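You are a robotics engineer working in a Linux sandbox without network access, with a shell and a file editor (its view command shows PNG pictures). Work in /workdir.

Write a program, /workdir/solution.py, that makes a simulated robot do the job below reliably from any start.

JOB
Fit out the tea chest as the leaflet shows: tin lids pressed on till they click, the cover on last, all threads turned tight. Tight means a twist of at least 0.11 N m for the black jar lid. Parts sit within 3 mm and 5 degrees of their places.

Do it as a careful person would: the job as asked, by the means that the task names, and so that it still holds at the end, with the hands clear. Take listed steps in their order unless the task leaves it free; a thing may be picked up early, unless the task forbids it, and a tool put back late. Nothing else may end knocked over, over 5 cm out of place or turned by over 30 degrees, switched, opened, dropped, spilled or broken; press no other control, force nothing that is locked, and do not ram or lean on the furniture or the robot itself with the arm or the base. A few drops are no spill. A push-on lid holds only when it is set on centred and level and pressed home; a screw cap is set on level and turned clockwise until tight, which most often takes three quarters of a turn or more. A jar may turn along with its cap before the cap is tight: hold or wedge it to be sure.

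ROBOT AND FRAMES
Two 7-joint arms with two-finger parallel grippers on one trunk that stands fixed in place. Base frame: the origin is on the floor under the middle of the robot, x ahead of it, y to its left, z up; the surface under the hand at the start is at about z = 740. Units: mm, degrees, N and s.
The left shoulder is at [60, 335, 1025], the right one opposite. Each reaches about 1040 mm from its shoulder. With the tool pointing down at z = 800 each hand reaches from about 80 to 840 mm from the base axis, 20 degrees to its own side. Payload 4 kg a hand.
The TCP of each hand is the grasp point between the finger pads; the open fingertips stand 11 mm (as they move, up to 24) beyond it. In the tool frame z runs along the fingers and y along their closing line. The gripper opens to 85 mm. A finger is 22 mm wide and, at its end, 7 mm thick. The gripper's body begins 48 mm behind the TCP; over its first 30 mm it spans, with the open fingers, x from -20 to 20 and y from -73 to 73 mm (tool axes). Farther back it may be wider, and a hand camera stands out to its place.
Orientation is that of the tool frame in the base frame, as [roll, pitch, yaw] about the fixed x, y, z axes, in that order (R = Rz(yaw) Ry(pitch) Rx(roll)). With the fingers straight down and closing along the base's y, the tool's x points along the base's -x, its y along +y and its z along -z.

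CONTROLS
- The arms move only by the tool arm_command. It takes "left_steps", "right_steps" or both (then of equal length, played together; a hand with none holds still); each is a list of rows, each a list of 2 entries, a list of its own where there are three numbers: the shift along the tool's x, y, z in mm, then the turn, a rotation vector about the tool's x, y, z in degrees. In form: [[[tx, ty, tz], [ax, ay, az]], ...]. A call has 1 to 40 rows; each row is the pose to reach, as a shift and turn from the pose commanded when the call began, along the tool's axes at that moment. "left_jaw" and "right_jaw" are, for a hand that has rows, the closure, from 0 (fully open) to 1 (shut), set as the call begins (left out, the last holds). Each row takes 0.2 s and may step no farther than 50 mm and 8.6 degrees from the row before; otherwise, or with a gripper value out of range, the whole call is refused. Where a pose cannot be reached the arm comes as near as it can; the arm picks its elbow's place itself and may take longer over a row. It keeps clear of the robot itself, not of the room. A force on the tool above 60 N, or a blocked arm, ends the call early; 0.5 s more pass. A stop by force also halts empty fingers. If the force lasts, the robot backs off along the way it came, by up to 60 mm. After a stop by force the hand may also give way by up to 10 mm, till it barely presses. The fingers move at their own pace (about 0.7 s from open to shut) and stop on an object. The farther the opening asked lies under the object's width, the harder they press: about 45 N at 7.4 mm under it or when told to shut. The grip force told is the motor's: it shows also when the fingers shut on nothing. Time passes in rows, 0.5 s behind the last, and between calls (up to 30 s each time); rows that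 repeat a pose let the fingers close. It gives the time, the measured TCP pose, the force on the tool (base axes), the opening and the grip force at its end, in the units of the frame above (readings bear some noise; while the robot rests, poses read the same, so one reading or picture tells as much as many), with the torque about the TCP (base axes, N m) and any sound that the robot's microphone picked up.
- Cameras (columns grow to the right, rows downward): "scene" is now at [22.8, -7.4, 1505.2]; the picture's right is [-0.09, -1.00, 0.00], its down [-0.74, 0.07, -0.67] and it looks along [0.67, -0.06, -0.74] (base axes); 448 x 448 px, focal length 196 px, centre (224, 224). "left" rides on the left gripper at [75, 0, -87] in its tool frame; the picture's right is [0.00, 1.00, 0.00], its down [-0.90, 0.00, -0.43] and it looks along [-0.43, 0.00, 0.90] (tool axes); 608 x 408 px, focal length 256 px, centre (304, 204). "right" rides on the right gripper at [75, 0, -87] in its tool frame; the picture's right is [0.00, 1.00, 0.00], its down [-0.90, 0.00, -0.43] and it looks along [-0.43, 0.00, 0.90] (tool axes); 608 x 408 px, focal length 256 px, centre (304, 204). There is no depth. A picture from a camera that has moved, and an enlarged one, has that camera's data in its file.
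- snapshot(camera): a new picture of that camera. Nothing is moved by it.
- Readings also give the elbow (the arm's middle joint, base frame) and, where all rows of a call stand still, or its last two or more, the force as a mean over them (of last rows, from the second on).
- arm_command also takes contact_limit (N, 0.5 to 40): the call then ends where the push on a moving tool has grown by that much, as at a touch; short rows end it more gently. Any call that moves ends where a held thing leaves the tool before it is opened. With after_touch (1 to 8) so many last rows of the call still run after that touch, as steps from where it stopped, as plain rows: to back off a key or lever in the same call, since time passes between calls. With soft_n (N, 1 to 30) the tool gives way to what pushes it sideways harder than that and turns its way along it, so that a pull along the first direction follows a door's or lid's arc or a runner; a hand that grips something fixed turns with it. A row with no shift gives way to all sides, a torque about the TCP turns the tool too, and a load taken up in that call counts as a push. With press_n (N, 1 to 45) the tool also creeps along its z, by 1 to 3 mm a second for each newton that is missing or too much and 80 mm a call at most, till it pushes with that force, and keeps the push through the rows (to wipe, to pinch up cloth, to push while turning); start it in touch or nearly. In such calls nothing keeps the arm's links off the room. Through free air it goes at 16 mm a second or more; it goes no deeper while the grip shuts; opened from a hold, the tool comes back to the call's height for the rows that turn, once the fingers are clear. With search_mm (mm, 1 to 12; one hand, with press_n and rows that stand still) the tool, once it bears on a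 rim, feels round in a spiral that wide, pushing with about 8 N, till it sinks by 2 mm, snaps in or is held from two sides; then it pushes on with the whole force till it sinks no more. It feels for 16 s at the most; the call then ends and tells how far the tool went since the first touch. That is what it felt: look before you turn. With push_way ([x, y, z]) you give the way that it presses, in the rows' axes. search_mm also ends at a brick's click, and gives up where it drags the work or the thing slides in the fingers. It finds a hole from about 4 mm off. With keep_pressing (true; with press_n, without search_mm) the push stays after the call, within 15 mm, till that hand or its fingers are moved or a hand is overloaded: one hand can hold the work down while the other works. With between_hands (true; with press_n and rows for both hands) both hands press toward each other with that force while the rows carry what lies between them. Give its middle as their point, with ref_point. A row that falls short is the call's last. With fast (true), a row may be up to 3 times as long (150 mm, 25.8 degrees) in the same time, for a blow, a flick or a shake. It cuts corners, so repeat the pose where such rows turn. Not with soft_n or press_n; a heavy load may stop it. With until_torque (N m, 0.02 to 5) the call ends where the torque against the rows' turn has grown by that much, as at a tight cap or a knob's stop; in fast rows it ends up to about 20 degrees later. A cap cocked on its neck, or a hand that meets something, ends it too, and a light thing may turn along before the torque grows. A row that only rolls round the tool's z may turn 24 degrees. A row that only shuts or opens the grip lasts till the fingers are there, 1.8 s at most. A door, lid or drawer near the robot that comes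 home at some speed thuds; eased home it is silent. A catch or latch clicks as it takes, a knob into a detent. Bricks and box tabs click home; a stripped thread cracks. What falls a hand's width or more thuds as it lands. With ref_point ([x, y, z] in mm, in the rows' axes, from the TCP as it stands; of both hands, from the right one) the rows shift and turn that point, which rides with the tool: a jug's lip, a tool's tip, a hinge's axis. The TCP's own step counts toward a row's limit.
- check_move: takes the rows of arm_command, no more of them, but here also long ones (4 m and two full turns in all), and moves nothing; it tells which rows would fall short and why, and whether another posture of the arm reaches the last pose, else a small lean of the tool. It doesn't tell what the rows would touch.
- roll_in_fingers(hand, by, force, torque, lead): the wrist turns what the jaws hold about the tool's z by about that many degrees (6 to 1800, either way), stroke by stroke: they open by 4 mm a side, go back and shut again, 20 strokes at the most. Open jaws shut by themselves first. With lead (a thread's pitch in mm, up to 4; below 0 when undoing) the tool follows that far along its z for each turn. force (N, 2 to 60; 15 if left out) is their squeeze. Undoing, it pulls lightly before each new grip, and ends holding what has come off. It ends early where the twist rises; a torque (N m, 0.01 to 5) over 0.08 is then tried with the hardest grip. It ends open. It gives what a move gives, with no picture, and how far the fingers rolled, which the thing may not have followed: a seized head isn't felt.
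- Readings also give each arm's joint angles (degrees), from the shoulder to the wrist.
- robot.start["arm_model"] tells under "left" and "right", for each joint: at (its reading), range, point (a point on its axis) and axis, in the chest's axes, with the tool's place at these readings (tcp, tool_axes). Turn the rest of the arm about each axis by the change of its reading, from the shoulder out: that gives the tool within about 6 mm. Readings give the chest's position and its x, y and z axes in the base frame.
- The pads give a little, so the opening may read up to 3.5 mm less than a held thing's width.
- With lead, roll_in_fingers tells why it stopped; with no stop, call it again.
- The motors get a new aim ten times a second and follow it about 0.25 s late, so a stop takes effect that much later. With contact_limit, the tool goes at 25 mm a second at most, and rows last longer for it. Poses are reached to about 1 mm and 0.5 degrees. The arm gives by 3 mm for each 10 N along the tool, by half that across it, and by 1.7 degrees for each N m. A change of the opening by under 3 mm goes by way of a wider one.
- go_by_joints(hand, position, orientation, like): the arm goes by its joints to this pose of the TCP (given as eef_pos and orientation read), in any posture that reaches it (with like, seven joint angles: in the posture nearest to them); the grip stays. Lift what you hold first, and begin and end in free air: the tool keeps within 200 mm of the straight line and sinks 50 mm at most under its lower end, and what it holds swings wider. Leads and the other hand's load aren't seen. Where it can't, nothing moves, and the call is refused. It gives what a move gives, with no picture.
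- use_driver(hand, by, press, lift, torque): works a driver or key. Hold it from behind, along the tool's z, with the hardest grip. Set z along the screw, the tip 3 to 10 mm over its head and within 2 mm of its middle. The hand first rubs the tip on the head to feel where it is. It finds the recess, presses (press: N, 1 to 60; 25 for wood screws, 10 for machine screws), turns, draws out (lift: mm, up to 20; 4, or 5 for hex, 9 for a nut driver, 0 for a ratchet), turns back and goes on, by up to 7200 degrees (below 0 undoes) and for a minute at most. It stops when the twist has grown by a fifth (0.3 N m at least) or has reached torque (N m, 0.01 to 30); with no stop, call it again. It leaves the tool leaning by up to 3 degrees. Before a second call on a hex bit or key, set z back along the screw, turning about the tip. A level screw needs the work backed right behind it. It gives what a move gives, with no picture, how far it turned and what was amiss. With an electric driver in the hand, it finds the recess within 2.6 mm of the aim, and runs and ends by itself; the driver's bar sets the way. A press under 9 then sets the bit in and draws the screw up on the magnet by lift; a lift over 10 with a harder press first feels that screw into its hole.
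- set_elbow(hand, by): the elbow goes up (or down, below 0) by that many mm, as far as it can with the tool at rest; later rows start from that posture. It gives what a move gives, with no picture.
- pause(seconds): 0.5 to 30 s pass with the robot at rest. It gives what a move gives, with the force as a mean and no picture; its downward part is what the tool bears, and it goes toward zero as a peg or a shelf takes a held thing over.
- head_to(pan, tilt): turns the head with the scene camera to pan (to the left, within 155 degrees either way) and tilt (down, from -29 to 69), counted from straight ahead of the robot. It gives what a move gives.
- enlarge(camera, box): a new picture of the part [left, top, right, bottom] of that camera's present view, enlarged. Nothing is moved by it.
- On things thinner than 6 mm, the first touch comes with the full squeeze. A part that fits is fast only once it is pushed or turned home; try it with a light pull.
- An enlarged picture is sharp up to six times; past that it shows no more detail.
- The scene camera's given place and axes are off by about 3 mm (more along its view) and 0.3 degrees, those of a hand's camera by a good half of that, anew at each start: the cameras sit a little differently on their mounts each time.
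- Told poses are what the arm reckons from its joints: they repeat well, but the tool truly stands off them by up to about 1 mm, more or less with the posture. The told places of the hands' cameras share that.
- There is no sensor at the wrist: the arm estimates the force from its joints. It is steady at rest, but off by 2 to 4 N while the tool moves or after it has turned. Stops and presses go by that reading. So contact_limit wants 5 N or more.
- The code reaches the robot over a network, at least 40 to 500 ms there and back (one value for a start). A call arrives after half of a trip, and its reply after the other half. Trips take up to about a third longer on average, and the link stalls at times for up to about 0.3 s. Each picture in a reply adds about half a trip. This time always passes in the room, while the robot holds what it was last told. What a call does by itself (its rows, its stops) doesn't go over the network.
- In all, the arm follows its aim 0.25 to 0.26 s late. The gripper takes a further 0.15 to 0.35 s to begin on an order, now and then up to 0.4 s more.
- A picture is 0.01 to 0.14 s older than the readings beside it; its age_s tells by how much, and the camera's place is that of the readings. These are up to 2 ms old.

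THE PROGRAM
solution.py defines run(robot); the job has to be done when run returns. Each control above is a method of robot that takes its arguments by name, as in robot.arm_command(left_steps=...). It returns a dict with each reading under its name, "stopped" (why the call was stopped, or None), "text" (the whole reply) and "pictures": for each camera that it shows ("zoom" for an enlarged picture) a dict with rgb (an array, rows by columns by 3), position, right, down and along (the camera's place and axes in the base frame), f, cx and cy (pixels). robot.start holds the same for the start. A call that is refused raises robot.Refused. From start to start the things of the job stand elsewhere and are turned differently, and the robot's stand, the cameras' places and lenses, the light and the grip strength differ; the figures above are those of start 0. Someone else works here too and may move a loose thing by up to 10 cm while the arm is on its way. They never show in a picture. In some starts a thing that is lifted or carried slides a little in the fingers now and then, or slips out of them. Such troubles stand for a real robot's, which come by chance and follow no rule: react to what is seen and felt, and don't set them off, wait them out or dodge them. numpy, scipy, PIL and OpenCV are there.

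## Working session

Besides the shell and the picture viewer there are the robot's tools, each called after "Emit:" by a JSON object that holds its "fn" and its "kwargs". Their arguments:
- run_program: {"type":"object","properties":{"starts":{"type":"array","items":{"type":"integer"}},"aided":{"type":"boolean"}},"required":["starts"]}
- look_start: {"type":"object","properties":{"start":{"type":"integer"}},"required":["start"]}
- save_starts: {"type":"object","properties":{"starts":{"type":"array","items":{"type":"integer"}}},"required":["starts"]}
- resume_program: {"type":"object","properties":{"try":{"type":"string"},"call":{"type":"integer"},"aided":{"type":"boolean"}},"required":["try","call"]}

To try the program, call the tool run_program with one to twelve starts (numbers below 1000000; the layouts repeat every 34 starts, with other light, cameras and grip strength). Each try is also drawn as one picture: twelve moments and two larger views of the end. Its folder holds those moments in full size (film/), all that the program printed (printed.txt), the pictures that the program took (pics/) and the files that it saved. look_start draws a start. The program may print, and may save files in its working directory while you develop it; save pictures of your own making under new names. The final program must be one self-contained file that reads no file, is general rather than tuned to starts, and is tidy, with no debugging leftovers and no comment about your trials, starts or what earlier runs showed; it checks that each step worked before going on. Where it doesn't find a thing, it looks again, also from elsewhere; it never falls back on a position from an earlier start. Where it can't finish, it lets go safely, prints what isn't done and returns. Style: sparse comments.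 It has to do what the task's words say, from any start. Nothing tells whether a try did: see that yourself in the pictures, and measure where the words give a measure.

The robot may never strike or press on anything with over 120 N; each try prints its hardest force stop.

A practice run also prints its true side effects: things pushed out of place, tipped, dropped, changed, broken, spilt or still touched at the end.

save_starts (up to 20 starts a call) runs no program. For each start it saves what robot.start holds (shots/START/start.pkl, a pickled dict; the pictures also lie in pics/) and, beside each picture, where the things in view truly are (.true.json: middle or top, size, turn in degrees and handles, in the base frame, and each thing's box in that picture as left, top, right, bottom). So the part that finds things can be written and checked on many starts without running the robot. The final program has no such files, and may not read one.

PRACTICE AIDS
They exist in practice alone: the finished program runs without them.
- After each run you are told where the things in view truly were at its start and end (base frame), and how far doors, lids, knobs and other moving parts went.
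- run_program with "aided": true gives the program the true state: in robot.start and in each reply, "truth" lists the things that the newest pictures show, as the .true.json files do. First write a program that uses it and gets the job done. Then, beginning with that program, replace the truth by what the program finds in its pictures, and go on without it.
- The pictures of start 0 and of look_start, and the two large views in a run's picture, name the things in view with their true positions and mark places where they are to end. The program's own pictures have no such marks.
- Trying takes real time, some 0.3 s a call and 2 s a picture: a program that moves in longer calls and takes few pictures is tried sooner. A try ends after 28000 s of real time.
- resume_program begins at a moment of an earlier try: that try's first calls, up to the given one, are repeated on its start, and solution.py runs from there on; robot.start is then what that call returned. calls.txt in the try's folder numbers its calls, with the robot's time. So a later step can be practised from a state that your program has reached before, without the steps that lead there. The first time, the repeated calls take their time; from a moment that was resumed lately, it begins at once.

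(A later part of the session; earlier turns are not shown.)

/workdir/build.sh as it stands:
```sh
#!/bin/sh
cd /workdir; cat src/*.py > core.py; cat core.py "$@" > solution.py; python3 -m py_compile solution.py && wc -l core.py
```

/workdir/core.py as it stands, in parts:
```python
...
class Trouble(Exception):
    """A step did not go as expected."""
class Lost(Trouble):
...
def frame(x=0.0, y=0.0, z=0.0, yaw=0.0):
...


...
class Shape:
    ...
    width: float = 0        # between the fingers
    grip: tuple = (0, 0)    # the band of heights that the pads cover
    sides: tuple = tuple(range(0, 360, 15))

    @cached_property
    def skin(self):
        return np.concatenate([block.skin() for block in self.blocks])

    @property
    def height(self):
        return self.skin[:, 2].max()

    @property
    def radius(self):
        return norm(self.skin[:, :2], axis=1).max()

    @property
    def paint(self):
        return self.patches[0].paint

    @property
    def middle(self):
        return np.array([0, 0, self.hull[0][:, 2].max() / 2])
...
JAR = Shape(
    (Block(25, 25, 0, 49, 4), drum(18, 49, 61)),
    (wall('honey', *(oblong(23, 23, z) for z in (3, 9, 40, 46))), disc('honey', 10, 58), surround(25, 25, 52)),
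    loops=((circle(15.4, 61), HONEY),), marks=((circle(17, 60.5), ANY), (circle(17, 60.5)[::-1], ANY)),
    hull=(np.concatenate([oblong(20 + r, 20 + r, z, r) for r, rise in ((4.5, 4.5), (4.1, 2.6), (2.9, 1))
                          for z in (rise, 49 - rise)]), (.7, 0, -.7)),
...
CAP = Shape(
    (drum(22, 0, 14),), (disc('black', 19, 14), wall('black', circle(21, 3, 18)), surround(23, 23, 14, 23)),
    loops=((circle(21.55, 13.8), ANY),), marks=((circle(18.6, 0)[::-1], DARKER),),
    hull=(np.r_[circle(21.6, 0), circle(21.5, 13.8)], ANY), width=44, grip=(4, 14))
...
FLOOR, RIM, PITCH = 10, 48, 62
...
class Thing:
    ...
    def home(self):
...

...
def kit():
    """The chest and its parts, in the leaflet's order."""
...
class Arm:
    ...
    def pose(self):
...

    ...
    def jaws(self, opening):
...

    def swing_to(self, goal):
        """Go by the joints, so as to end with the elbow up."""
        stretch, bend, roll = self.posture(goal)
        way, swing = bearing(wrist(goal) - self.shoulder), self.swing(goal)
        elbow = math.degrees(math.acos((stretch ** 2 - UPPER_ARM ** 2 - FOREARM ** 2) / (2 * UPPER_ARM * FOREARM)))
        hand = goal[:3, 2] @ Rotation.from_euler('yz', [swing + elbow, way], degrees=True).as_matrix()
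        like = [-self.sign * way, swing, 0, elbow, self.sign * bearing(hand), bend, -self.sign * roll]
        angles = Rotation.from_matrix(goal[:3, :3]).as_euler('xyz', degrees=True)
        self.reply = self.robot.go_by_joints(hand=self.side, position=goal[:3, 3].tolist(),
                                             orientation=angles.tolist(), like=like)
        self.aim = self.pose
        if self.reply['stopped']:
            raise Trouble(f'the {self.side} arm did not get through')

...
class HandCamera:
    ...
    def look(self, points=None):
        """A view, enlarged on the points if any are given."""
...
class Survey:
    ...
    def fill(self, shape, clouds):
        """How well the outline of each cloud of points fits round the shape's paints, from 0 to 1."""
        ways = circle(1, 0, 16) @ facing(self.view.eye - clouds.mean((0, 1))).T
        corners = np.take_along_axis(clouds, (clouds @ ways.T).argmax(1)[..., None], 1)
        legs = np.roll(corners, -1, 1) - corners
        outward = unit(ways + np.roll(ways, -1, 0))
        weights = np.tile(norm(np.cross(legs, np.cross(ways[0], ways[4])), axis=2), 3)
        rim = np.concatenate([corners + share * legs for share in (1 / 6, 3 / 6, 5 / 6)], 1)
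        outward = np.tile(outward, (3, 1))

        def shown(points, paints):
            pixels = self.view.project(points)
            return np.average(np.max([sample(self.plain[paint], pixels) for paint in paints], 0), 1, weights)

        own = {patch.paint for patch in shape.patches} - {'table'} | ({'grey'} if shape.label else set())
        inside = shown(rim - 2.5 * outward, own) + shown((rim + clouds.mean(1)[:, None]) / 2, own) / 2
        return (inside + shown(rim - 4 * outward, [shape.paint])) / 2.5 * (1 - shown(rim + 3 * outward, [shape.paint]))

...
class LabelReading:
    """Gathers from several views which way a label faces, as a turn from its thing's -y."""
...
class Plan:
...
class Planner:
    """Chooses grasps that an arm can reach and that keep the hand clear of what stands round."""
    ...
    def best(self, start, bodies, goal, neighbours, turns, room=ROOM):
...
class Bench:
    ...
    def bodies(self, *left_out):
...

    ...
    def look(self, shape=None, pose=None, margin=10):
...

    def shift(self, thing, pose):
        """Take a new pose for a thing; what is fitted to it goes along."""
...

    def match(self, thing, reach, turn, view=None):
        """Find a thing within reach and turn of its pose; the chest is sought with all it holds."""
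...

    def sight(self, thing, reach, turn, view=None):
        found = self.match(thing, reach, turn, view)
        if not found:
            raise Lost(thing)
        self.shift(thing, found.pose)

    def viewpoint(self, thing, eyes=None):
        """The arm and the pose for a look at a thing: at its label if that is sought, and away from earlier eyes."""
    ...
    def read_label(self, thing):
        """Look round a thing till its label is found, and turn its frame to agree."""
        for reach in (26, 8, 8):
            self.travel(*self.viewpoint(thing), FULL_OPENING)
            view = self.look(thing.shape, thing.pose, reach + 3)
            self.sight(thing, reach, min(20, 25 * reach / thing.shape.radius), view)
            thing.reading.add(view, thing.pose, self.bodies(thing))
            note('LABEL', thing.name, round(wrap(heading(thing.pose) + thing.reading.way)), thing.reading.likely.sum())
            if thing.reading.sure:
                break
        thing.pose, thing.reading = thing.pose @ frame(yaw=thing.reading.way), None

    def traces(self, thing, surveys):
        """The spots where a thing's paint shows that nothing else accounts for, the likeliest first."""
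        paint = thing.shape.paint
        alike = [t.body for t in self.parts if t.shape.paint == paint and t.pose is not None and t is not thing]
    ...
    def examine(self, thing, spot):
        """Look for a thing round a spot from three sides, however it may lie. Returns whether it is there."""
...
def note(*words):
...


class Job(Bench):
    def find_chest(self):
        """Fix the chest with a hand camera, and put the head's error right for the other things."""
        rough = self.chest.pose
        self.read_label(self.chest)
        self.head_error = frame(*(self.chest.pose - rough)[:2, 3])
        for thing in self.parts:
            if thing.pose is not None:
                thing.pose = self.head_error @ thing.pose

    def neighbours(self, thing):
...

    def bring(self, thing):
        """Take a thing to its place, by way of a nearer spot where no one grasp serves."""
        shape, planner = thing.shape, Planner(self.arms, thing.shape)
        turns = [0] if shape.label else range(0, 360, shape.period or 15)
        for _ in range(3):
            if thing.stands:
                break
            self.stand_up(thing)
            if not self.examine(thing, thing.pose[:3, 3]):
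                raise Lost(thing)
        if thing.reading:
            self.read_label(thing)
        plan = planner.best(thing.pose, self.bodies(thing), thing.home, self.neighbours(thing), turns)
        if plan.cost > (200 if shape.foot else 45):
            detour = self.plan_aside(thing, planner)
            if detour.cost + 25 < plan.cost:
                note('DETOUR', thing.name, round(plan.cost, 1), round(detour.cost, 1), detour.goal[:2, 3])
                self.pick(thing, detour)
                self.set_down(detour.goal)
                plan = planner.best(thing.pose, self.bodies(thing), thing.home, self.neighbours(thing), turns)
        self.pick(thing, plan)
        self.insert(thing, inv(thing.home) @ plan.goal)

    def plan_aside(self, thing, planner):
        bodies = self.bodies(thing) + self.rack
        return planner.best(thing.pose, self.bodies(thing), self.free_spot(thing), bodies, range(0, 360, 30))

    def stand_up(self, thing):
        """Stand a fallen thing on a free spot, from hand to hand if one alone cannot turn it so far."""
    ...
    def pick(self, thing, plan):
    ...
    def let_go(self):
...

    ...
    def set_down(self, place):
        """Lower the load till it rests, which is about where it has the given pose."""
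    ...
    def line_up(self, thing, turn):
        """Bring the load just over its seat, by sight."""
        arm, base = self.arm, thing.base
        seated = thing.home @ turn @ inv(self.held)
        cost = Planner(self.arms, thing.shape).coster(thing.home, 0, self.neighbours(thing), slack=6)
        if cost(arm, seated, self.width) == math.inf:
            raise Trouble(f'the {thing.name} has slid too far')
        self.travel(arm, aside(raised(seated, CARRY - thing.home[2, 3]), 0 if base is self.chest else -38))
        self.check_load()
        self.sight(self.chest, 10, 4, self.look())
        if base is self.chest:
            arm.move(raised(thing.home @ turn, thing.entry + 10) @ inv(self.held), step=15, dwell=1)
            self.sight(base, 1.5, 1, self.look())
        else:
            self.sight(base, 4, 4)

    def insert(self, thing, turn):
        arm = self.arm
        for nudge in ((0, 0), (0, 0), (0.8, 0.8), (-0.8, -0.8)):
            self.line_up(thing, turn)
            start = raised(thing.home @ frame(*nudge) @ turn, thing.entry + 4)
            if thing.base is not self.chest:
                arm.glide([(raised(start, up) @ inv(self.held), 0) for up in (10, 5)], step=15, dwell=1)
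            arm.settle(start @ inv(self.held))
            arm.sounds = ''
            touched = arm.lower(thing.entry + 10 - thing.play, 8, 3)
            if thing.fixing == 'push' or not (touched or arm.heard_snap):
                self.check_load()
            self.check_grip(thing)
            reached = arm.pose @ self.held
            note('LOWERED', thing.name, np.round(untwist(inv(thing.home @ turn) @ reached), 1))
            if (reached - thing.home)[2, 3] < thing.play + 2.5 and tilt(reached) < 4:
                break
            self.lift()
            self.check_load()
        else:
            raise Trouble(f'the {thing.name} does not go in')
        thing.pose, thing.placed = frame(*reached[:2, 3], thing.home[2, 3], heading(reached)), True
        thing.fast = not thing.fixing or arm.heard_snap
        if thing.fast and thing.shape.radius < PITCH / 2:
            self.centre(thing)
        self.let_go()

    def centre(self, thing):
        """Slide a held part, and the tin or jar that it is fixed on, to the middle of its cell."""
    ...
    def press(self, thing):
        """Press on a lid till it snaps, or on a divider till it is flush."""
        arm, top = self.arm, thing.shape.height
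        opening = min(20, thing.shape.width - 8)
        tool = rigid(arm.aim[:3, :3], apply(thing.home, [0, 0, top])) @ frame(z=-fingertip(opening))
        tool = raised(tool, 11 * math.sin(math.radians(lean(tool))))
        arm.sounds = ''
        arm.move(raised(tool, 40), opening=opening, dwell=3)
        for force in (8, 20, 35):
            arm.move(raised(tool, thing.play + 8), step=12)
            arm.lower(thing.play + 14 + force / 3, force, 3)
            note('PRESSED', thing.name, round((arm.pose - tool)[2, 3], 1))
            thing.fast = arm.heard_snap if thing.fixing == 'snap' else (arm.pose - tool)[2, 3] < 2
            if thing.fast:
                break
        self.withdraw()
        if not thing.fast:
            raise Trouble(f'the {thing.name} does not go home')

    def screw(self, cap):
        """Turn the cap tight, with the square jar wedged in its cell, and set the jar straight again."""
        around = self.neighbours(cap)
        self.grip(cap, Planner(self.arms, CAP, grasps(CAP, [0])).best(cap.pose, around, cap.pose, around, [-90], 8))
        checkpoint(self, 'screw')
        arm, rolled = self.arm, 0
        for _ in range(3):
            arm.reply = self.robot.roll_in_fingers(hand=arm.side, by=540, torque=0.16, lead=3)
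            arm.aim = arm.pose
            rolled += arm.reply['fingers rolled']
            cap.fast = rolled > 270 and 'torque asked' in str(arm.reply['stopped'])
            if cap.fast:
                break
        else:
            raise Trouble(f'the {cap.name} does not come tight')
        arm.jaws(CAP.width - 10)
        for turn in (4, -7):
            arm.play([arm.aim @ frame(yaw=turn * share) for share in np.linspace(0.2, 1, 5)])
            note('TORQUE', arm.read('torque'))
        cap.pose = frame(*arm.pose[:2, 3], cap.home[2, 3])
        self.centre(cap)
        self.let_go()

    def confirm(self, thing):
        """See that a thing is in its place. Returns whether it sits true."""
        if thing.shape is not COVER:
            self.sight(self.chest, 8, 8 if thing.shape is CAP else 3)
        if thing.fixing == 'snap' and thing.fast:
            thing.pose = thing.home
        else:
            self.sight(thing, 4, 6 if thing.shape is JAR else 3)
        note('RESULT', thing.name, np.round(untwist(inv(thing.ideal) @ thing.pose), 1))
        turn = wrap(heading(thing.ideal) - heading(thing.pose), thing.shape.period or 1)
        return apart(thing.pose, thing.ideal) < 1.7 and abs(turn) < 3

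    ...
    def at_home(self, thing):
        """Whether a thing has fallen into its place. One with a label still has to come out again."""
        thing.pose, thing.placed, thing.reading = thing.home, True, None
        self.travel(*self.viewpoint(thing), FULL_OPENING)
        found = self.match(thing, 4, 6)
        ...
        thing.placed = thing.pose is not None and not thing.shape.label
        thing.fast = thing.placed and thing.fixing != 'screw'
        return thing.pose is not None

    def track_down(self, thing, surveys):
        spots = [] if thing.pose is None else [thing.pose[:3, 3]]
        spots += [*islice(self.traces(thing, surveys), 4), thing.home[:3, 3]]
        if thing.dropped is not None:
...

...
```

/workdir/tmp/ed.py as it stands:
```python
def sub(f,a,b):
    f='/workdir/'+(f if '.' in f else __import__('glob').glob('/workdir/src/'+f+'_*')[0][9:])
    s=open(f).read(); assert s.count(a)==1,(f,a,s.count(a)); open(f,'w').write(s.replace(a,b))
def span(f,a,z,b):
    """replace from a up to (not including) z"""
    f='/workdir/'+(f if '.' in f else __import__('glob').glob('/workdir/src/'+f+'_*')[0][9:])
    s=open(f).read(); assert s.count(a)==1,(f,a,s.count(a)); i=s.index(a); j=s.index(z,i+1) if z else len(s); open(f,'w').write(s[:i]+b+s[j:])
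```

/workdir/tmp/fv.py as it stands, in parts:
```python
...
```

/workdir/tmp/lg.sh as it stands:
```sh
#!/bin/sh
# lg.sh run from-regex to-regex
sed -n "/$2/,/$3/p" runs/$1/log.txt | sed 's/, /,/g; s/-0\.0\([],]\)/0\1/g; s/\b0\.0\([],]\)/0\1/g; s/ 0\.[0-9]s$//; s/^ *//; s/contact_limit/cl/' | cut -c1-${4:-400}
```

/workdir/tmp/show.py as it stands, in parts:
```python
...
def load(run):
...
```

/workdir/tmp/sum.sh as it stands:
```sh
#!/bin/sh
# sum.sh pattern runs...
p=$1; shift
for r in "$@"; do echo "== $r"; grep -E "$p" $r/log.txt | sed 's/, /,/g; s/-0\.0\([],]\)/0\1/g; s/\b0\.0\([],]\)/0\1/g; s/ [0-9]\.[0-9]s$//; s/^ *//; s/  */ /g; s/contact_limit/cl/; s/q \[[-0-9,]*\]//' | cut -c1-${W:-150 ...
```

```bash
cd /workdir && cat > tmp/lab.py <<'E'
import sys,pickle,re,glob,numpy as np
E={}
for r in sys.argv[1:]:
    try: d=pickle.load(open(r+'/dev.pkl','rb'))
    except Exception as e: continue
    calls=d['calls']; n=0; last={}
    for l in open(r+'/log.txt'):
        m=re.match(r'\s+#(\d+)',l)
        if m: n=int(m[1])
        m=re.match(r'LABEL (\w+) tin (-?\d+) (\d+)',l)
        if m and int(m[3])<15:
            for k in (n,n+1,n-1):
                t=[t for t in (calls[k][2].get('truth') or []) if t['name']==m[1]+' tea tin'] if k<len(calls) and isinstance(calls[k][2],dict) else []
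                if t:
                    key=[a for a in t[0] if 'turn' in a or 'yaw' in a][0]
                    E.setdefault(m[1],[]).append(round((int(m[2])-t[0][key]+180)%360-180)); break
for c,v in E.items(): print(c,len(v),np.mean(v).round(2),np.std(v).round(2),sorted(v))
E
python3 tmp/lab.py runs/01[2-9]_*; sed -n 1,60p tmp/tf.py
```

```text
yellow 28 0.07 0.96 [-2, -1, -1, -1, -1, -1, -1, -1, 0, 0, 0, 0, 0, 0, 0, 0, 0, 0, 0, 1, 1, 1, 1, 1, 1, 1, 2, 2]
blue 26 -0.62 1.18 [-3, -2, -2, -2, -2, -2, -1, -1, -1, -1, -1, -1, -1, -1, -1, 0, 0, 0, 0, 0, 0, 1, 1, 1, 1, 2]
red 33 0.09 1.0 [-1, -1, -1, -1, -1, -1, -1, -1, -1, -1, -1, 0, 0, 0, 0, 0, 0, 0, 0, 0, 0, 0, 1, 1, 1, 1, 1, 1, 1, 1, 1, 2, 3]
green 23 0.74 1.39 [-2, -1, -1, -1, -1, -1, 0, 0, 0, 1, 1, 1, 1, 1, 1, 2, 2, 2, 2, 2, 2, 3, 3]
from fv import *
import time,re
from multiprocessing import Pool
np.set_printoptions(suppress=True,linewidth=200)
C=list(cases())
def one(i):
    r,n,c,d=C[i]; sh=SH[n]; t0=time.time()
    B=[(p,SH[k].blocks) for k,(p,_) in d['poses'].items() if p is not None and k!=n]
    S=[Survey(unpack(a),B) for a,b in c['views']]; Z=[unpack(b) for a,b in c['views']]
    P=tumbled(S,sh,np.r_[np.add(c['spot'][:2],[8,-8]),765],B); m=match_fallen(Z,sh,P,B); t=c['truth']; p=m.pose
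    if p is None: return f'{i} none',draw(Z[0],sh,[],[],str(i))
    e=t and (apply(p,[0,0,sh.height/2])-t['centre']); ok=t and norm(e)<4 and abs(tilt(p)-t['tilt'])<4 and m
    return (f'{i}:{m.share:.2f}' if ok else f"\n{i} {n[-12:]} v{len(S)} {m.share:.2f} {bool(m)} {tilt(p):.0f} {t and (t['tilt'],e.round().tolist())} {time.time()-t0:.0f}s\n"),draw(Z[len(Z)//2],sh,[(p,(255,0,255))],[],f'{i}')
I=[i for i,c in enumerate(C) if (str(i) in sys.argv[1:] if len(sys.argv)>1 else len(c[2]['views'])>1 and c[2]['truth'])]
with Pool(2) as P: R=P.map(one,I)
print(' '.join(r[0] for r in R).replace('\n \n','\n')); sheet([r[1] for r in R],4 if len(R)<13 else 8,.6 if len(R)<13 else .36)
```

```bash
cd /workdir/tmp && cat > e1.py <<'E'
from ed import *
sub('g','''        """Look round a thing till its label is found, and turn its frame to agree."""''','''        """Look round a thing for its label, and turn its frame to agree. Returns whether it was found."""''')
sub('g','''                break
        thing.pose, thing.reading = thing.pose @ frame(yaw=thing.reading.way), None
''','''                thing.pose, thing.reading = thing.pose @ frame(yaw=thing.reading.way), None
                return True
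        thing.reading = LabelReading(thing.shape.label)
        return False
''')
sub('h','''        self.read_label(self.chest)
''','''        if not self.read_label(self.chest):
            raise Trouble('the front of the chest was not found')
''')
span('h','    def bring(self, thing):','    def plan_aside','''    def bring(self, thing):
        """Take a thing to its place, by way of a nearer spot where no one grasp serves."""
        for _ in range(3):
            if thing.stands:
                break
            self.stand_up(thing)
            if not self.examine(thing, thing.pose[:3, 3]):
                raise Lost(thing)
        planner = Planner(self.arms, thing.shape)
        plan = self.plan_home(thing, planner)
        if plan.cost > (200 if thing.shape.foot else 45):
            detour = self.plan_aside(thing, planner)
            if detour.cost + 25 < plan.cost:
                note('DETOUR', thing.name, round(plan.cost, 1), round(detour.cost, 1), detour.goal[:2, 3])
                self.pick(thing, detour)
                self.set_down(detour.goal)
                plan = self.plan_home(thing, planner)
        self.pick(thing, plan)
        self.insert(thing, inv(thing.home) @ plan.goal)

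    def plan_home(self, thing, planner):
        if thing.reading and not self.read_label(thing):
            return Plan()
        turns = [0] if thing.shape.label else range(0, 360, thing.shape.period or 15)
        return planner.best(thing.pose, self.bodies(thing), thing.home, self.neighbours(thing), turns)

''')
sub('g','''    def sight(self, thing, reach, turn, view=None):
        found = self.match(thing, reach, turn, view)
        if not found:
            raise Lost(thing)
        self.shift(thing, found.pose)
''','''    def refine(self, thing, reach, turn, view=None):
        found = self.match(thing, reach, turn, view)
        if found:
            self.shift(thing, found.pose)
        return bool(found)

    def sight(self, thing, reach, turn, view=None):
        if not self.refine(thing, reach, turn, view):
            raise Lost(thing)
''')
sub('h','self.sight(base, 1.5, 1, self.look())','self.refine(base, 1.5, 1, self.look())')
sub('h','''        thing.fast = not thing.fixing or arm.heard_snap
        if thing.fast and thing.shape.radius < PITCH / 2:
            self.centre(thing)
        self.let_go()
''','''        if thing.shape.radius < PITCH / 2 and (arm.heard_snap or not thing.fixing):
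            self.centre(thing)
        thing.fast = arm.heard_snap or not thing.fixing
        self.let_go()
''')
sub('h','''            note('PRESSED', thing.name, round((arm.pose - tool)[2, 3], 1))
            thing.fast = arm.heard_snap if thing.fixing == 'snap' else (arm.pose - tool)[2, 3] < 2
''','''            proud = (arm.pose - tool)[2, 3]
            note('PRESSED', thing.name, round(proud, 1))
            thing.fast = proud < 2 if thing.fixing == 'push' else arm.heard_snap or force > 30 and proud < 0.5
''')
sub('h','''        if not thing.fast:
            raise Trouble(f'the {thing.name} does not go home')
''','''        if not thing.fast:
            thing.placed, thing.dropped = False, thing.home[:3, 3]
            raise Trouble(f'the {thing.name} does not go home')
''')
span('h','        arm, rolled = self.arm, 0','        arm.jaws(CAP.width - 10)','''        arm, rolled, stiff = self.arm, 0, False
        while not stiff and rolled < 1200:
            angle, stiff = arm.roll_load(540)
            rolled += max(angle, 100)
        cap.fast = stiff and rolled > 240
        if not cap.fast:
            if stiff:
                arm.roll_load(-rolled - 60)
            cap.placed, cap.dropped = False, cap.home[:3, 3]
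            raise Trouble(f'the {cap.name} does not take the thread')
''')
sub('c','''    def swing_to(self, goal):''','''    def roll_load(self, angle):
        """Turn a cap along its thread. Returns how far it went and whether it came up tight."""
        self.reply = self.robot.roll_in_fingers(hand=self.side, by=angle, torque=0.16, lead=math.copysign(3, angle))
        self.aim = self.pose
        return abs(self.reply['fingers rolled']), 'torque asked' in str(self.reply['stopped'])

    def swing_to(self, goal):''')
sub('h','''            thing.pose = thing.home
        else:
            self.sight(thing, 4, 6 if thing.shape is JAR else 3)
''','''            thing.pose = thing.home
        elif not self.refine(thing, 4, 6 if thing.shape is JAR else 3) and not (thing.fixing and thing.fast):
            raise Lost(thing)
''')
sub('h',"thing.fast = thing.placed and thing.fixing != 'screw'","thing.fast = thing.placed and not thing.fixing")
sub('h','''        spots = [] if thing.pose is None else [thing.pose[:3, 3]]
''','''        surveyed = thing.pose, thing.reading
        spots = [] if thing.pose is None else [thing.pose[:3, 3]]
''')
sub('h','''                return
        raise Lost(thing)

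    def locate''','''                return
        thing.pose, thing.reading = surveyed
        if thing.pose is None:
            raise Lost(thing)

    def locate''')
sub('b','''    @property
    def middle(self):''','''    @property
    def coat(self):
        """The paint that covers most of it."""
        return max((p for p in self.patches if p.paint != 'table'), key=lambda p: len(p.points)).paint

    @property
    def middle(self):''')
sub('e','shown(rim - 4 * outward, [shape.paint])) / 2.5 * (1 - shown(rim + 3 * outward, [shape.paint]))','shown(rim - 4 * outward, [shape.coat])) / 2.5 * (1 - shown(rim + 3 * outward, [shape.coat]))')
E
python3 e1.py; cd ..; ./build.sh dev.py; python3 -c "
import core
c,p=core.kit()
print([(t.name,t.shape.paint,t.shape.coat) for t in p if t.shape.paint!=t.shape.coat])"; grep -h 'roll_in' runs/019_start3[56]/log.txt | cut -c1-600; cat tmp/drop.py
```

```text
1831 core.py
[('cover', 'brass', 'dark wood')]
  #178 t303.4 r roll_in_fingers 0 {'by': 540, 'torque': 0.16, 'lead': 3} [540.5, -74.0, 825.8] F [-1.3, -0.1, 0.7] w 64.4 0.0 q [14, 83, -12, 53, -60] fingers rolled: 347.0 strokes: 4 stopped: the twist at the wrist rose to the torque asked for
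  #163 t342.5 l roll_in_fingers 0 {'by': 540, 'torque': 0.16, 'lead': 3} [687.0, 47.6, 826.2] F [1.0, 1.2, -0.6] w 65.0 0.1 q [-2, 38, 2, 76, 12] fingers rolled: 352.0 strokes: 4 stopped: the twist at the wrist rose to the torque asked for

# ---- data collection: drop things about, then look at each
TN={'strainer':'strainer basket','cover':'chest cover'}
def tname(n):
    w=n.split()
    return TN.get(n) or ('short divider' if 'short' in n else f'{w[0]} tea tin' if w[-1]=='tin' else f'{w[0]} tin lid' if w[-1]=='lid' and len(w)==2 else n)
def _spill(job, thing, rng, over_chest):
    pl = Planner(job.arms, thing.shape)
    plan = job.plan_aside(thing, pl)
    job.pick(thing, plan); arm = job.arm
    for _ in range(500):
        spot = apply(job.chest.pose, [rng.uniform(-110, 110), rng.uniform(-80, 80), 0]) if over_chest else job.origin[:3, 3] + [*rng.uniform(-60, 60, 2), 0]
        pitch = rng.choice([-1, 1]) * (rng.uniform(0, 35) if over_chest else rng.uniform(45, 100) if thing.shape.height > 20 else rng.uniform(95, 110))
        tool = frame(*spot[:2], 0) @ tool_pose(rng.uniform(0, 360), pitch) @ twist([0, 0, 0, 30 * bool(thing.shape.foot), 0, 0])
        low = min(thing.shape.underside(tool @ job.held), apply(tool, hand_skin(85))[:, 2].min() + 10)
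        tool = raised(tool, CARRY - low)
        if arm.strain(tool) < 8: break
    else: return job.set_down(job.origin)
    arm.move(raised(arm.aim, 40)); job.travel(arm, tool); job.load = None; arm.jaws(85); arm.move(raised(arm.aim, 80))
    thing.dropped = tool[:3, 3]; thing.pose = None
def _collect(job, names):
    out = {}
    job.park(); head = panorama(job.robot); head.eye += job.head_error[:3, 3]
    pack = lambda v: dict(rgb=np.uint8(v.rgb), pose=v.pose, focal=v.focal, centre=v.centre, tool=v.tool)
    for thing in job.parts:
        if thing.name not in names or thing.dropped is None: continue
        T = [t for k, t in _ST['truth'].items() if k.startswith(tname(thing.name))]
        spot = min((t['centre'] for t in T), key=lambda c: norm(c - thing.dropped), default=thing.dropped)
        thing.pose, thing.reading = frame(spot[0] + 8, spot[1] - 8, TABLE), None
        try: views = list(job.round_views(thing))
        except Trouble: thing.pose = None; continue
        thing.pose = None
        T = [t for t in _PICS[-1]['truth'] or [] if t['name'] == tname(thing.name)]
        out[thing.name] = dict(views=[(pack(a), pack(b)) for a, b in views], spot=spot, dropped=thing.dropped, truth=min(T, key=lambda t: norm(np.subtract(t['centre'], spot)), default=None))
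    _pk.dump(dict(head=pack(head), things=out, poses={t.name: (t.pose, t.placed) for t in (job.chest, *job.parts)}, area=job.area), open('fallen.pkl', 'wb'))
def _run(robot):
    job = Job(robot); rng = np.random.default_rng(int(abs(robot.start['left_eef_pos'][0]) * 10))
    for job.arm in job.arms: job.park()
    job.survey(); job.find_chest()
    mode = 1 + int(rng.random() < .35)
    done = {0: 0, 1: 3, 2: 11}[mode]
    for t in job.parts[:done]: job.fit(t)
    names = [t.name for t in job.parts[done:-1]]
    if mode < 2: names = [n for n in names if n not in ('right short divider',) and rng.random() < (.5 if n.split()[0] in HUES else .8)]
    on = rng.choice(names, 2, replace=False)
    for t in job.parts:
        if t.name in names and t.pose is not None:
            try: _spill(job, t, rng, t.name in on)
            except Trouble: job.recover()
    _collect(job, names)
```

```bash
cd /workdir && cat > tmp/inj.py <<'E'

# ---- test harness: opens the fingers during some carries, to practise the recovery
_P = dict(p=0.3, rng=None, todo={}, only=None)
_play = Arm.play
def _inj(self, poses, opening=None, **o):
    job = _ST['job']; t = job.load
    if _P['rng'] is None: _P['rng'] = np.random.default_rng(int(abs(self.robot.start['left_eef_pos'][0]) * 10) + _P.get('seed', 0))
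    rng = _P['rng']
    if t is None or self is not job.arm or opening is not None or 'contact_limit' in o or len(poses) < 7: return _play(self, poses, opening, **o)
    if t.name not in _P['todo']:
        p = _P['p'] if _P['only'] is None else float(t.name in _P['only'])
        _P['todo'][t.name] = (0 if rng.random() < .25 else 1) if rng.random() < p else -1
    _P['todo'][t.name] -= 1
    if _P['todo'][t.name] != -1: return _play(self, poses, opening, **o)
    k = max(1, int(len(poses) * rng.uniform(.3, 1)) - 2)
    note('INJECT', t.name, k, len(poses), poses[k][:3, 3].round())
    _play(self, poses[:k]); _play(self, poses[k:k + 3], job.width + 6); _play(self, [self.aim], job.width - 10)
    return False
Arm.play = _inj
E
./build.sh dev.py tmp/inj.py
```

```text
1831 core.py
```

Emit:
{"fn": "run_program", "kwargs": {"starts": [41,42,43,44], "aided": true}}

```text
start 41: the program ran to its end; ended at 1408 s after 792 calls; force stops 0; side effects: none; picture: runs/020_start41/film.png
truly, at the start (base frame, mm): tea chest middle [652.0, -54.0, 764.0], turned 179.0 degrees; long divider middle [616.0, 301.0, 767.0], turned -76.0 degrees; short divider middle [575.0, 291.0, 767.0], turned -76.0 degrees; short divider middle [534.0, 280.0, 767.0], turned -76.0 degrees; green tea tin middle [558.0, -213.0, 770.0], turned 83.0 degrees; red tea tin middle [504.0, -349.0, 770.0], turned -162.0 degrees; blue tea tin middle [662.0, -419.0, 770.0], turned 140.0 degrees; yellow tea tin middle [690.0, -206.0, 770.0], turned -179.0 degrees; honey jar middle [630.0, -299.0, 770.0], turned 37.0 degrees; drip cup middle [487.0, 149.0, 765.0], turned 15.0 degrees; strainer basket middle [732.0, 377.0, 762.0], turned 42.0 degrees; chest cover middle [796.0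, 224.0, 774.0], turned 17.0 degrees; green tin lid middle [502.0, 21.0, 747.0], turned 98.0 degrees; red tin lid middle [582.0, -403.0, 747.0], turned 89.0 degrees; blue tin lid middle [468.0, -263.0, 747.0], turned 49.0 degrees; yellow tin lid middle [472.0, -522.0, 747.0], turned 52.0 degrees
truly, at the end (base frame, mm): tea chest middle [651.0, -54.0, 764.0], turned 178.0 degrees; long divider middle [651.0, -55.0, 769.0], turned -2.0 degrees; short divider middle [683.0, -55.0, 769.0], turned -92.0 degrees; short divider middle [620.0, -53.0, 769.0], turned -92.0 degrees; green tea tin middle [714.0, -89.0, 780.0], turned 177.0 degrees; red tea tin middle [650.0, -85.0, 780.0], turned 177.0 degrees; blue tea tin middle [588.0, -83.0, 780.0], turned 179.0 degrees; yellow tea tin middle [715.0, -25.0, 780.0], turned 175.0 degrees; honey jar middle [653.0, -23.0, 780.0], turned 177.0 degrees; drip cup middle [590.0, -21.0, 775.0], turned -63.0 degrees; strainer basket middle [589.0, -21.0, 790.0], turned 70.0 degrees; chest cover middle [796.0, 224.0, 774.0], turned 17.0 degrees; green tin lid middle [678.0, -174.0, 747.0], turned -150.0 degrees; red tin lid middle [650.0, -85.0, 808.0], turned 87.0 degrees; blue tin lid middle [588.0, -83.0, 808.0], turned 47.0 degrees; yellow tin lid middle [715.0, -25.0, 808.0], turned -168.0 degrees
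Stopped: it found no way there; nothing moved. Not done: green lid, cover

start 42: the program ran to its end; ended at 1017 s after 511 calls; force stops 0; side effects: none; picture: runs/020_start42/film.png
truly, at the start (base frame, mm): tea chest middle [652.0, 88.0, 764.0], turned 91.0 degrees; long divider middle [719.0, 333.0, 767.0], turned -96.0 degrees; short divider middle [677.0, 337.0, 767.0], turned -96.0 degrees; short divider middle [635.0, 342.0, 767.0], turned -96.0 degrees; green tea tin middle [775.0, -318.0, 770.0], turned -83.0 degrees; red tea tin middle [428.0, -254.0, 770.0], turned -26.0 degrees; blue tea tin middle [784.0, -37.0, 770.0], turned 142.0 degrees; yellow tea tin middle [481.0, 33.0, 770.0], turned 160.0 degrees; honey jar middle [708.0, -120.0, 770.0], turned -92.0 degrees; drip cup middle [460.0, 267.0, 765.0], turned -86.0 degrees; strainer basket middle [652.0, 468.0, 762.0], turned 71.0 degrees; chest cover middle [887.0, 199.0, 774.0], turned 170.0 degrees; green tin lid middle [555.0, -278.0, 747.0], turned -71.0 degrees; red tin lid middle [436.0, -85.0, 747.0], turned 134.0 degrees; blue tin lid middle [678.0, -497.0, 747.0], turned -117.0 degrees; yellow tin lid middle [572.0, -421.0, 747.0], turned -71.0 degrees
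truly, at the end (base frame, mm): tea chest middle [652.0, 88.0, 764.0], turned 91.0 degrees; long divider middle [652.0, 88.0, 769.0], turned -89.0 degrees; short divider middle [653.0, 57.0, 769.0], turned 1.0 degrees; short divider middle [651.0, 120.0, 769.0], turned -179.0 degrees; green tea tin middle [775.0, -318.0, 770.0], turned -83.0 degrees; red tea tin middle [373.0, -275.0, 765.0], turned -69.0 degrees; blue tea tin middle [620.0, 149.0, 780.0], turned 92.0 degrees; yellow tea tin middle [684.0, 27.0, 780.0], turned 91.0 degrees; strainer basket middle [683.0, 151.0, 790.0], turned 66.0 degrees; chest cover middle [887.0, 199.0, 774.0], turned 170.0 degrees; green tin lid middle [555.0, -278.0, 747.0], turned -71.0 degrees; red tin lid middle [436.0, -85.0, 747.0], turned 134.0 degrees; blue tin lid middle [678.0, -497.0, 747.0], turned -117.0 degrees; yellow tin lid middle [572.0, -421.0, 747.0], turned -71.0 degrees; black jar lid middle [683.0, 88.0, 808.0], turned -117.0 degrees; slotted holder middle [677.0, 337.0, 748.0], turned -96.0 degrees
Stopped: the left arm did not get through. Not done: red tin, green tin, yellow lid, blue lid, red lid, green lid, cover

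start 43: the program ran to its end; ended at 973 s after 423 calls; force stops 0; side effects: none; picture: runs/020_start43/film.png
truly, at the start (base frame, mm): tea chest middle [658.0, 16.0, 764.0], turned -88.0 degrees; long divider middle [644.0, 253.0, 767.0], turned -73.0 degrees; short divider middle [604.0, 241.0, 767.0], turned -73.0 degrees; short divider middle [564.0, 229.0, 767.0], turned -73.0 degrees; green tea tin middle [776.0, -212.0, 770.0], turned -90.0 degrees; red tea tin middle [786.0, -340.0, 770.0], turned 10.0 degrees; blue tea tin middle [514.0, -354.0, 770.0], turned -147.0 degrees; yellow tea tin middle [541.0, -100.0, 770.0], turned -3.0 degrees; honey jar middle [806.0, 16.0, 770.0], turned -152.0 degrees; drip cup middle [579.0, 450.0, 765.0], turned 3.0 degrees; strainer basket middle [871.0, 364.0, 762.0], turned -167.0 degrees; chest cover middle [931.0, 150.0, 774.0], turned -87.0 degrees; green tin lid middle [649.0, -337.0, 747.0], turned -150.0 degrees; red tin lid middle [608.0, -458.0, 747.0], turned -164.0 degrees; blue tin lid middle [487.0, -223.0, 747.0], turned 179.0 degrees; yellow tin lid middle [711.0, -458.0, 747.0], turned 70.0 degrees
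truly, at the end (base frame, mm): tea chest middle [658.0, 14.0, 764.0], turned -91.0 degrees; long divider middle [659.0, 14.0, 769.0], turned -91.0 degrees; short divider middle [658.0, -17.0, 769.0], turned -1.0 degrees; short divider middle [659.0, 46.0, 769.0], turned -1.0 degrees; green tea tin middle [776.0, -212.0, 770.0], turned -90.0 degrees; red tea tin middle [786.0, -340.0, 770.0], turned 10.0 degrees; blue tea tin middle [514.0, -354.0, 770.0], turned -147.0 degrees; yellow tea tin middle [541.0, -100.0, 770.0], turned -3.0 degrees; honey jar middle [627.0, 15.0, 780.0], turned -92.0 degrees; drip cup middle [626.0, -47.0, 775.0], turned -13.0 degrees; strainer basket middle [844.0, 331.0, 762.0], turned -164.0 degrees; chest cover middle [932.0, 150.0, 774.0], turned -87.0 degrees; green tin lid middle [649.0, -337.0, 747.0], turned -150.0 degrees; red tin lid middle [608.0, -458.0, 747.0], turned -164.0 degrees; blue tin lid middle [487.0, -223.0, 747.0], turned 179.0 degrees; yellow tin lid middle [711.0, -458.0, 747.0], turned 70.0 degrees
Stopped: the strainer has slid too far. Not done: strainer, yellow tin, blue tin, red tin, green tin, yellow lid, blue lid, red lid, green lid, cover

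start 44: the program ran to its end; ended at 1721 s after 850 calls; force stops 0; side effects: none; picture: runs/020_start44/film.png
truly, at the start (base frame, mm): tea chest middle [626.0, 31.0, 764.0], turned -96.0 degrees; long divider middle [643.0, 288.0, 767.0], turned -112.0 degrees; short divider middle [604.0, 304.0, 767.0], turned -112.0 degrees; short divider middle [565.0, 319.0, 767.0], turned -112.0 degrees; green tea tin middle [591.0, -336.0, 770.0], turned 72.0 degrees; red tea tin middle [477.0, 127.0, 770.0], turned 123.0 degrees; blue tea tin middle [452.0, -18.0, 770.0], turned -164.0 degrees; yellow tea tin middle [552.0, -177.0, 770.0], turned 76.0 degrees; honey jar middle [749.0, -38.0, 770.0], turned -90.0 degrees; drip cup middle [743.0, 448.0, 765.0], turned 86.0 degrees; strainer basket middle [466.0, 248.0, 762.0], turned 80.0 degrees; chest cover middle [858.0, 210.0, 774.0], turned -148.0 degrees; green tin lid middle [421.0, -199.0, 747.0], turned -29.0 degrees; red tin lid middle [699.0, -435.0, 747.0], turned -10.0 degrees; blue tin lid middle [712.0, -130.0, 747.0], turned 71.0 degrees; yellow tin lid middle [549.0, -496.0, 747.0], turned -38.0 degrees
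truly, at the end (base frame, mm): tea chest middle [655.0, 32.0, 764.0], turned -94.0 degrees; long divider middle [654.0, 32.0, 769.0], turned -94.0 degrees; short divider middle [652.0, 1.0, 769.0], turned 176.0 degrees; short divider middle [656.0, 63.0, 769.0], turned 176.0 degrees; green tea tin middle [591.0, -336.0, 770.0], turned 72.0 degrees; red tea tin middle [690.0, 93.0, 801.0], turned -92.0 degrees; blue tea tin middle [682.0, -32.0, 780.0], turned -98.0 degrees; yellow tea tin middle [626.0, 96.0, 780.0], turned -99.0 degrees; honey jar middle [623.0, 34.0, 780.0], turned -94.0 degrees; drip cup middle [618.0, -27.0, 775.0], turned 52.0 degrees; strainer basket middle [619.0, -27.0, 790.0], turned 163.0 degrees; chest cover middle [858.0, 210.0, 774.0], turned -148.0 degrees; green tin lid middle [421.0, -199.0, 747.0], turned -29.0 degrees; red tin lid middle [699.0, -435.0, 747.0], turned -10.0 degrees; blue tin lid middle [712.0, -130.0, 747.0], turned 71.0 degrees; yellow tin lid middle [549.0, -496.0, 747.0], turned -38.0 degrees
Stopped: it found no way there; nothing moved. Not done: red tin, green tin, yellow lid, blue lid, red lid, green lid, cover
```

```bash
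cd /workdir && W=130 tmp/sum.sh 'INJECT|TROUBLE|STANDUP|EXAMINED|REFUSED|Traceback' runs/020_* | sed 's/TROUBLE the/T/; s/array//' | uniq | head -130
```

```text
== runs/020_start41
INJECT long divider 6 16 [634. 155. 874.]
T left arm did not get through
EXAMINED long divider [542. 249.] 4 0.0 0 False
EXAMINED long divider [692. 84.] 4 0.65 615 (([637.4,123.5,758.1]),0)
T left short divider was not found
T yellow tin was not found
INJECT red tin 7 14 [ 595. -185. 889.]
T right arm did not get through
EXAMINED red tin [ 582. -168.] 4 0.6 648 (([ 581.3,-170.5, 770.4]),9)
STANDUP red tin 8.5 inf inf
EXAMINED red tin [ 458. -120.] 4 0.79 690 (([ 457.4,-119.4, 770.1]),0)
INJECT yellow lid 10 19 [ 600. -236. 853.]
T right arm did not get through
EXAMINED yellow lid [ 611. -212.] 4 0.91 252 (([ 611.4,-210.7, 747.5]),1)
INJECT green lid 8 12 [ 675. -108. 853.]
T right arm did not get through
EXAMINED green lid [ 679. -178.] 4 0.95 462 (([ 678.8,-177.7, 747.2]),180)
STANDUP green lid inf 6.4 23.0
T green lid has slid too far
EXAMINED green lid [ 680. -178.] 4 0.97 462 (([ 678.7,-176.7, 747.1]),180)
STANDUP green lid inf 6.7 23.0
T green lid has slid too far
EXAMINED green lid [ 679. -177.] 4 0.97 462 (([ 677.6,-176. , 746.7]),180)
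STANDUP green lid inf 6.9 23.0
REFUSED go_by_joints it found no way there; nothing moved
EXAMINED green lid [ 679. -177.] 4 0.9 462 (([ 677.6,-175.7, 747.3]),180)
STANDUP green lid inf 7.0 23.0
REFUSED go_by_joints it found no way there; nothing moved
EXAMINED green lid [ 679. -176.] 4 0.91 462 (([ 677.6,-175.5, 747. ]),180)
STANDUP green lid inf 6.8 23.0
REFUSED go_by_joints it found no way there; nothing moved
EXAMINED green lid [ 679. -177.] 4 0.9 462 (([ 677.7,-175.7, 747.1]),179)
STANDUP green lid inf 6.8 23.0
REFUSED go_by_joints it found no way there; nothing moved
EXAMINED green lid [ 679. -176.] 4 0.91 462 (([ 678.2,-175.3, 747. ]),180)
STANDUP green lid inf 6.8 23.0
REFUSED go_by_joints it found no way there; nothing moved
TROUBLE it found no way there; nothing moved
== runs/020_start42
INJECT long divider 4 8 [720. 333. 845.]
T left arm did not get through
EXAMINED long divider [675. 309.] 4 0.75 848 (([719.4,334.2,766.5]),1)
T left short divider was not found
INJECT strainer 10 13 [682. 189. 885.]
T left arm did not get through
EXAMINED strainer [691. 230.] 4 0.76 562 (([689.8,230.4,762.1]),80)
STANDUP strainer 45.4 9.9 24.9
EXAMINED strainer [488. 174.] 4 0.96 732 (([486.8,173.9,761.9]),0)
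INJECT red tin 2 8 [ 429. -253. 831.]
T right arm did not get through
EXAMINED red tin [ 386. -264.] 4 0.75 547 (([ 373.4,-274.9, 765.2]),89)
STANDUP red tin 48.4 3.6 23.5
T left arm did not get through
EXAMINED red tin [ 386. -264.] 4 0.77 570 (([ 373.3,-274.4, 764.2]),90)
STANDUP red tin 53.6 6.9 18.4
T left arm did not get through
EXAMINED red tin [ 386. -264.] 4 0.77 551 (([ 373.6,-274.9, 765.4]),89)
STANDUP red tin 48.4 2.6 23.5
T left arm did not get through
EXAMINED red tin [ 386. -264.] 4 0.77 561 (([ 373.3,-274.4, 764.5]),90)
STANDUP red tin 53.5 2.2 18.4
T left arm did not get through
EXAMINED red tin [ 386. -264.] 4 0.77 549 (([ 373.6,-275.2, 765.6]),89)
STANDUP red tin 48.4 6.4 18.4
T left arm did not get through
EXAMINED red tin [ 386. -264.] 4 0.81 540 (([ 373.5,-274.6, 765.2]),90)
STANDUP red tin 53.6 2.7 23.5
T left arm did not get through
EXAMINED red tin [ 386. -264.] 4 0.79 546 (([ 373.5,-275. , 765.3]),89)
STANDUP red tin 48.8 7.7 18.4
T left arm did not get through
== runs/020_start43
INJECT strainer 5 18 [828. 255. 887.]
T left arm did not get through
EXAMINED strainer [838. 335.] 4 0.63 300 (([841.3,333.7,763.4]),178)
STANDUP strainer inf 28.5 28.7
T strainer has slid too far
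EXAMINED strainer [839. 334.] 4 0.66 300 (([841.3,332.5,762.6]),178)
STANDUP strainer inf 28.8 28.7
T strainer has slid too far
EXAMINED strainer [839. 335.] 4 0.65 300 (([841.3,333.3,763.4]),178)
STANDUP strainer inf 28.5 28.7
T strainer has slid too far
EXAMINED strainer [838. 333.] 4 0.62 300 (([840.6,332.2,762.7]),178)
STANDUP strainer inf 28.6 28.7
REFUSED go_by_joints it found no way there; nothing moved
EXAMINED strainer [839. 334.] 4 0.65 300 (([842.2,332.4,763. ]),178)
STANDUP strainer inf 28.6 28.7
T strainer has slid too far
EXAMINED strainer [839. 333.] 4 0.64 300 (([843.6,332.2,763.1]),178)
STANDUP strainer inf 28.7 28.7
T strainer has slid too far
EXAMINED strainer [840. 334.] 4 0.65 300 (([843.8,332.7,763.3]),178)
STANDUP strainer inf 28.5 28.7
T strainer has slid too far
== runs/020_start44
INJECT long divider 7 13 [629. 104. 873.]
T left arm did not get through
EXAMINED long divider [612. 110.] 4 0.76 912 (([627.1, 53.1,792.7]),14)
STANDUP long divider 12.4 6.9 34.8
EXAMINED long divider [380. 408.] 4 0.56 984 (([375.1,404.6,758. ]),1)
INJECT honey jar 1 11 [745. -39. 891.]
T right arm did not get through
EXAMINED honey jar [748. -41.] 4 0.92 737 (([748.7,-39.4,770.8]),0)
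INJECT drip cup 14 18 [594. -17. 890.]
T left arm did not get through
INJECT strainer 6 15 [519. 109. 885.]
T left arm did not get through
EXAMINED strainer [531. 93.] 4 0.94 713 (([531.4, 91.9,759.8]),1)
T right arm did not get through
EXAMINED blue tin [404. -18.] 4 0.73 553 (([388.7,-19.9,765. ]),90)
STANDUP blue tin 51.6 4.7 23.5
EXAMINED blue tin [458. -12.] 4 0.73 552 (([502.1,-46.8,765.7]),91)
STANDUP blue tin 65.3 3.2 18.4
T blue tin sits askew in the fingers
EXAMINED blue tin [470. -30.] 4 0.79 543 (([487.9,-42. ,765.1]),90)
STANDUP blue tin 63.4 1.9 23.5
T blue tin sits askew in the fingers
T blue tin is not in the fingers
EXAMINED blue tin [272. 60.] 4 0.77 546 (([242.2, 56.4,764.9]),90)
STANDUP blue tin 49.9 7.7 18.4
EXAMINED blue tin [440. 18.] 4 0.76 695 (([406.8, 41.3,770.2]),0)
T tea chest was not found
EXAMINED blue tin [408. 44.] 4 0.76 690 (([407.3, 42.6,770. ]),0)
INJECT red tin 22 33 [631. 57. 889.]
T left arm did not get through
EXAMINED red tin [698. 102.] 4 0.84 611 (([688.9, 90.6,800. ]),70)
STANDUP red tin inf 18.1 21.5
REFUSED go_by_joints it found no way there; nothing moved
```

```bash
cd /workdir && tmp/lg.sh 020_start41 'CHECKPOINT green lid 1' 'CHECKPOINT green lid 2' 230 | grep -v FOUND | sed -n '/STANDUP/,$p'; tmp/lg.sh 020_start41 'CHECKPOINT green lid 3' 'CHECKPOINT green lid 4' 230 | grep -B3 REFUSED;  tmp/lg.sh 020_start42 'CHECKPOINT red tin 1' 'CHECKPOINT red tin 2' 330 | sed -n '/STANDUP/,$p'
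```

```text
STANDUP green lid inf 6.4 23.0
PLAN green lid 6.4 right 0
#554 t969.2 r  36 {'jaw': 0.24} [678.9,-177.8,865.1] F [-0.1,-0.2,0.1] w 64.8 0.1 q [-18,54,16,72,67]
fit207 p251 green lid d [0.29,0.38,-0.06,0,0,0] at [678.4,-177.6,755.0] 104.5 share 0.87 n 82 
#556 t970.8 r  4  [679.0,-177.9,834.1] F [-0.1,0.8,0.2] w 64.8 0.1 q [-18,56,16,68,66]
#557 t974.8 r  17 {'cl': 8} [678.3,-177.4,762.9] F [1.0,-0.6,1.4] w 64.8 0.2 q [-17,59,17,60,65]
fit208 p252 green lid d [0.33,-0.19,-0.17,0,0,0] at [678.5,-177.2,754.9] 104.5 share 0.93 n 84 
#559 t976.1 r  1 {'jaw': 0.52} [678.4,-177.4,763.1] F [1.4,-0.4,1.3] w 50.0 31.0 q [-17,59,17,60,65]
fit209 p253 green lid d [-0.16,-0.01,-0.18,0,0,0] at [678.5,-177.2,754.9] 104.5 share 0.88 n 84 
#561 t978.4 r  8  [679.1,-177.6,850.9] F [0.3,-0.6,-1.9] w 50.0 31.1 q [-18,55,16,70,66]
fit210 p254 green lid HELD d [-0.31,-0.02,0.71,0,-1.31,0] at [678.9,-177.4,842.5] 135.6 share 1.00 n 84 
#563 t981.5 r  12  [479.0,-230.7,989.3] F [1.1,-0.2,-1.7] w 50.0 31.3 q [-11,93,4,67,25]
#564 t986.9 r go_by_joints 0 {'position': [500.1023427338637,-31.694096913272148,970.0254754950073],'orientation': [-90.05598879730334,0.15094570194672574,0.25017339034788],'like': [-1.0628241951111328,54.748574264159366,0,106.899
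fit211 p255 green lid HELD d [-0.3,-0.04,0.61,0,-0.71,0] at [500.0,-23.3,969.7] -134.3 share 0.87 n 84 
TROUBLE the green lid has slid too far
#566 t987.8 r  1  [499.8,-31.5,970.1] F [-0.9,-2.2,-0.6] w 50.0 30.5 q [-1,107,-87,89,71]
#567 t992.8 r  22  [678.3,-177.8,851.2] F [1.0,-0.7,-1.9] w 50.0 30.3 q [18,56,-16,70,84]
fit212 p256 green lid HELD d [-0.42,-0.04,0.81,0,-1.57,0] at [678.1,-178.0,842.6] 137.7 share 1.00 n 84 
SLID green lid [-0.4 -0.   0.8  0.  -1.6  0. ]
#569 t994.3 r  4  [678.8,-177.1,833.7] F [-0.5,-0.3,-0.2] w 50.0 30.0 q [17,58,-17,68,85]
#570 t999.3 r  22 {'cl': 7} [678.7,-177.5,763.2] F [0.2,0.4,0.3] w 50.0 30.5 q [16,61,-17,59,86] TOUCH
#571 t1000.5 r  1 {'jaw': 0.33} [678.6,-176.2,763.4] F [0.9,0.1,0.3] w 57.1 0.1 q [16,61,-17,60,85]
#572 t1002.0 r  5  [678.3,-176.3,793.2] F [2.4,0.9,-0.3] w 57.1 0.0 q [16,60,-16,63,85]
#573 t1003.8 r  6 {'jaw': 0.0} [678.6,-176.5,828.5] F [0.5,-0.1,-1.6] w 85.2 0.0 q [16,58,-15,67,84]
CHECKPOINT green lid 2 call 573
#636 t1136.4 r  8  [677.5,-175.9,851.3] F [-0.4,-0.5,-3.4] w 50.0 37.7 q [4,56,-3,69,-109]
fit224 p292 green lid HELD d [-0.24,-0.04,0.43,0,-1.14,0] at [677.4,-175.8,842.5] 164.9 share 0.88 n 82 
#638 t1139.5 r  12  [480.0,-230.5,989.3] F [-1.1,-1.0,-0.7] w 50.0 37.2 q [13,93,-4,67,-142]
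REFUSED go_by_joints it found no way there; nothing moved
STANDUP red tin 48.4 3.6 23.5
PLAN red tin 48.4 left 45
#399 t704.6 l  14 {'jaw': 0.25} [348.2,-297.3,860.0] F [2.5,-1.3,1.5] w 63.9 0.1 q [-17,59,59,70,49] left hand out of reach,approached as far as the arm can: row 11 (row 11: the arm would meet the other arm; short by 11.0 mm and 5.0 degrees)
TROUBLE the left arm did not get through
#400 t705.8 l  1 {'jaw': 0.13} [347.9,-297.3,860.2] F [2.5,-1.7,1.4] w 74.1 0.1 q [-17,59,59,70,49]
#401 t706.5 l  1  [348.3,-297.3,865.9] F [1.9,-0.9,-0.7] w 74.1 0.1 q [-17,58,58,71,50]
CHECKPOINT red tin 2 call 401
```

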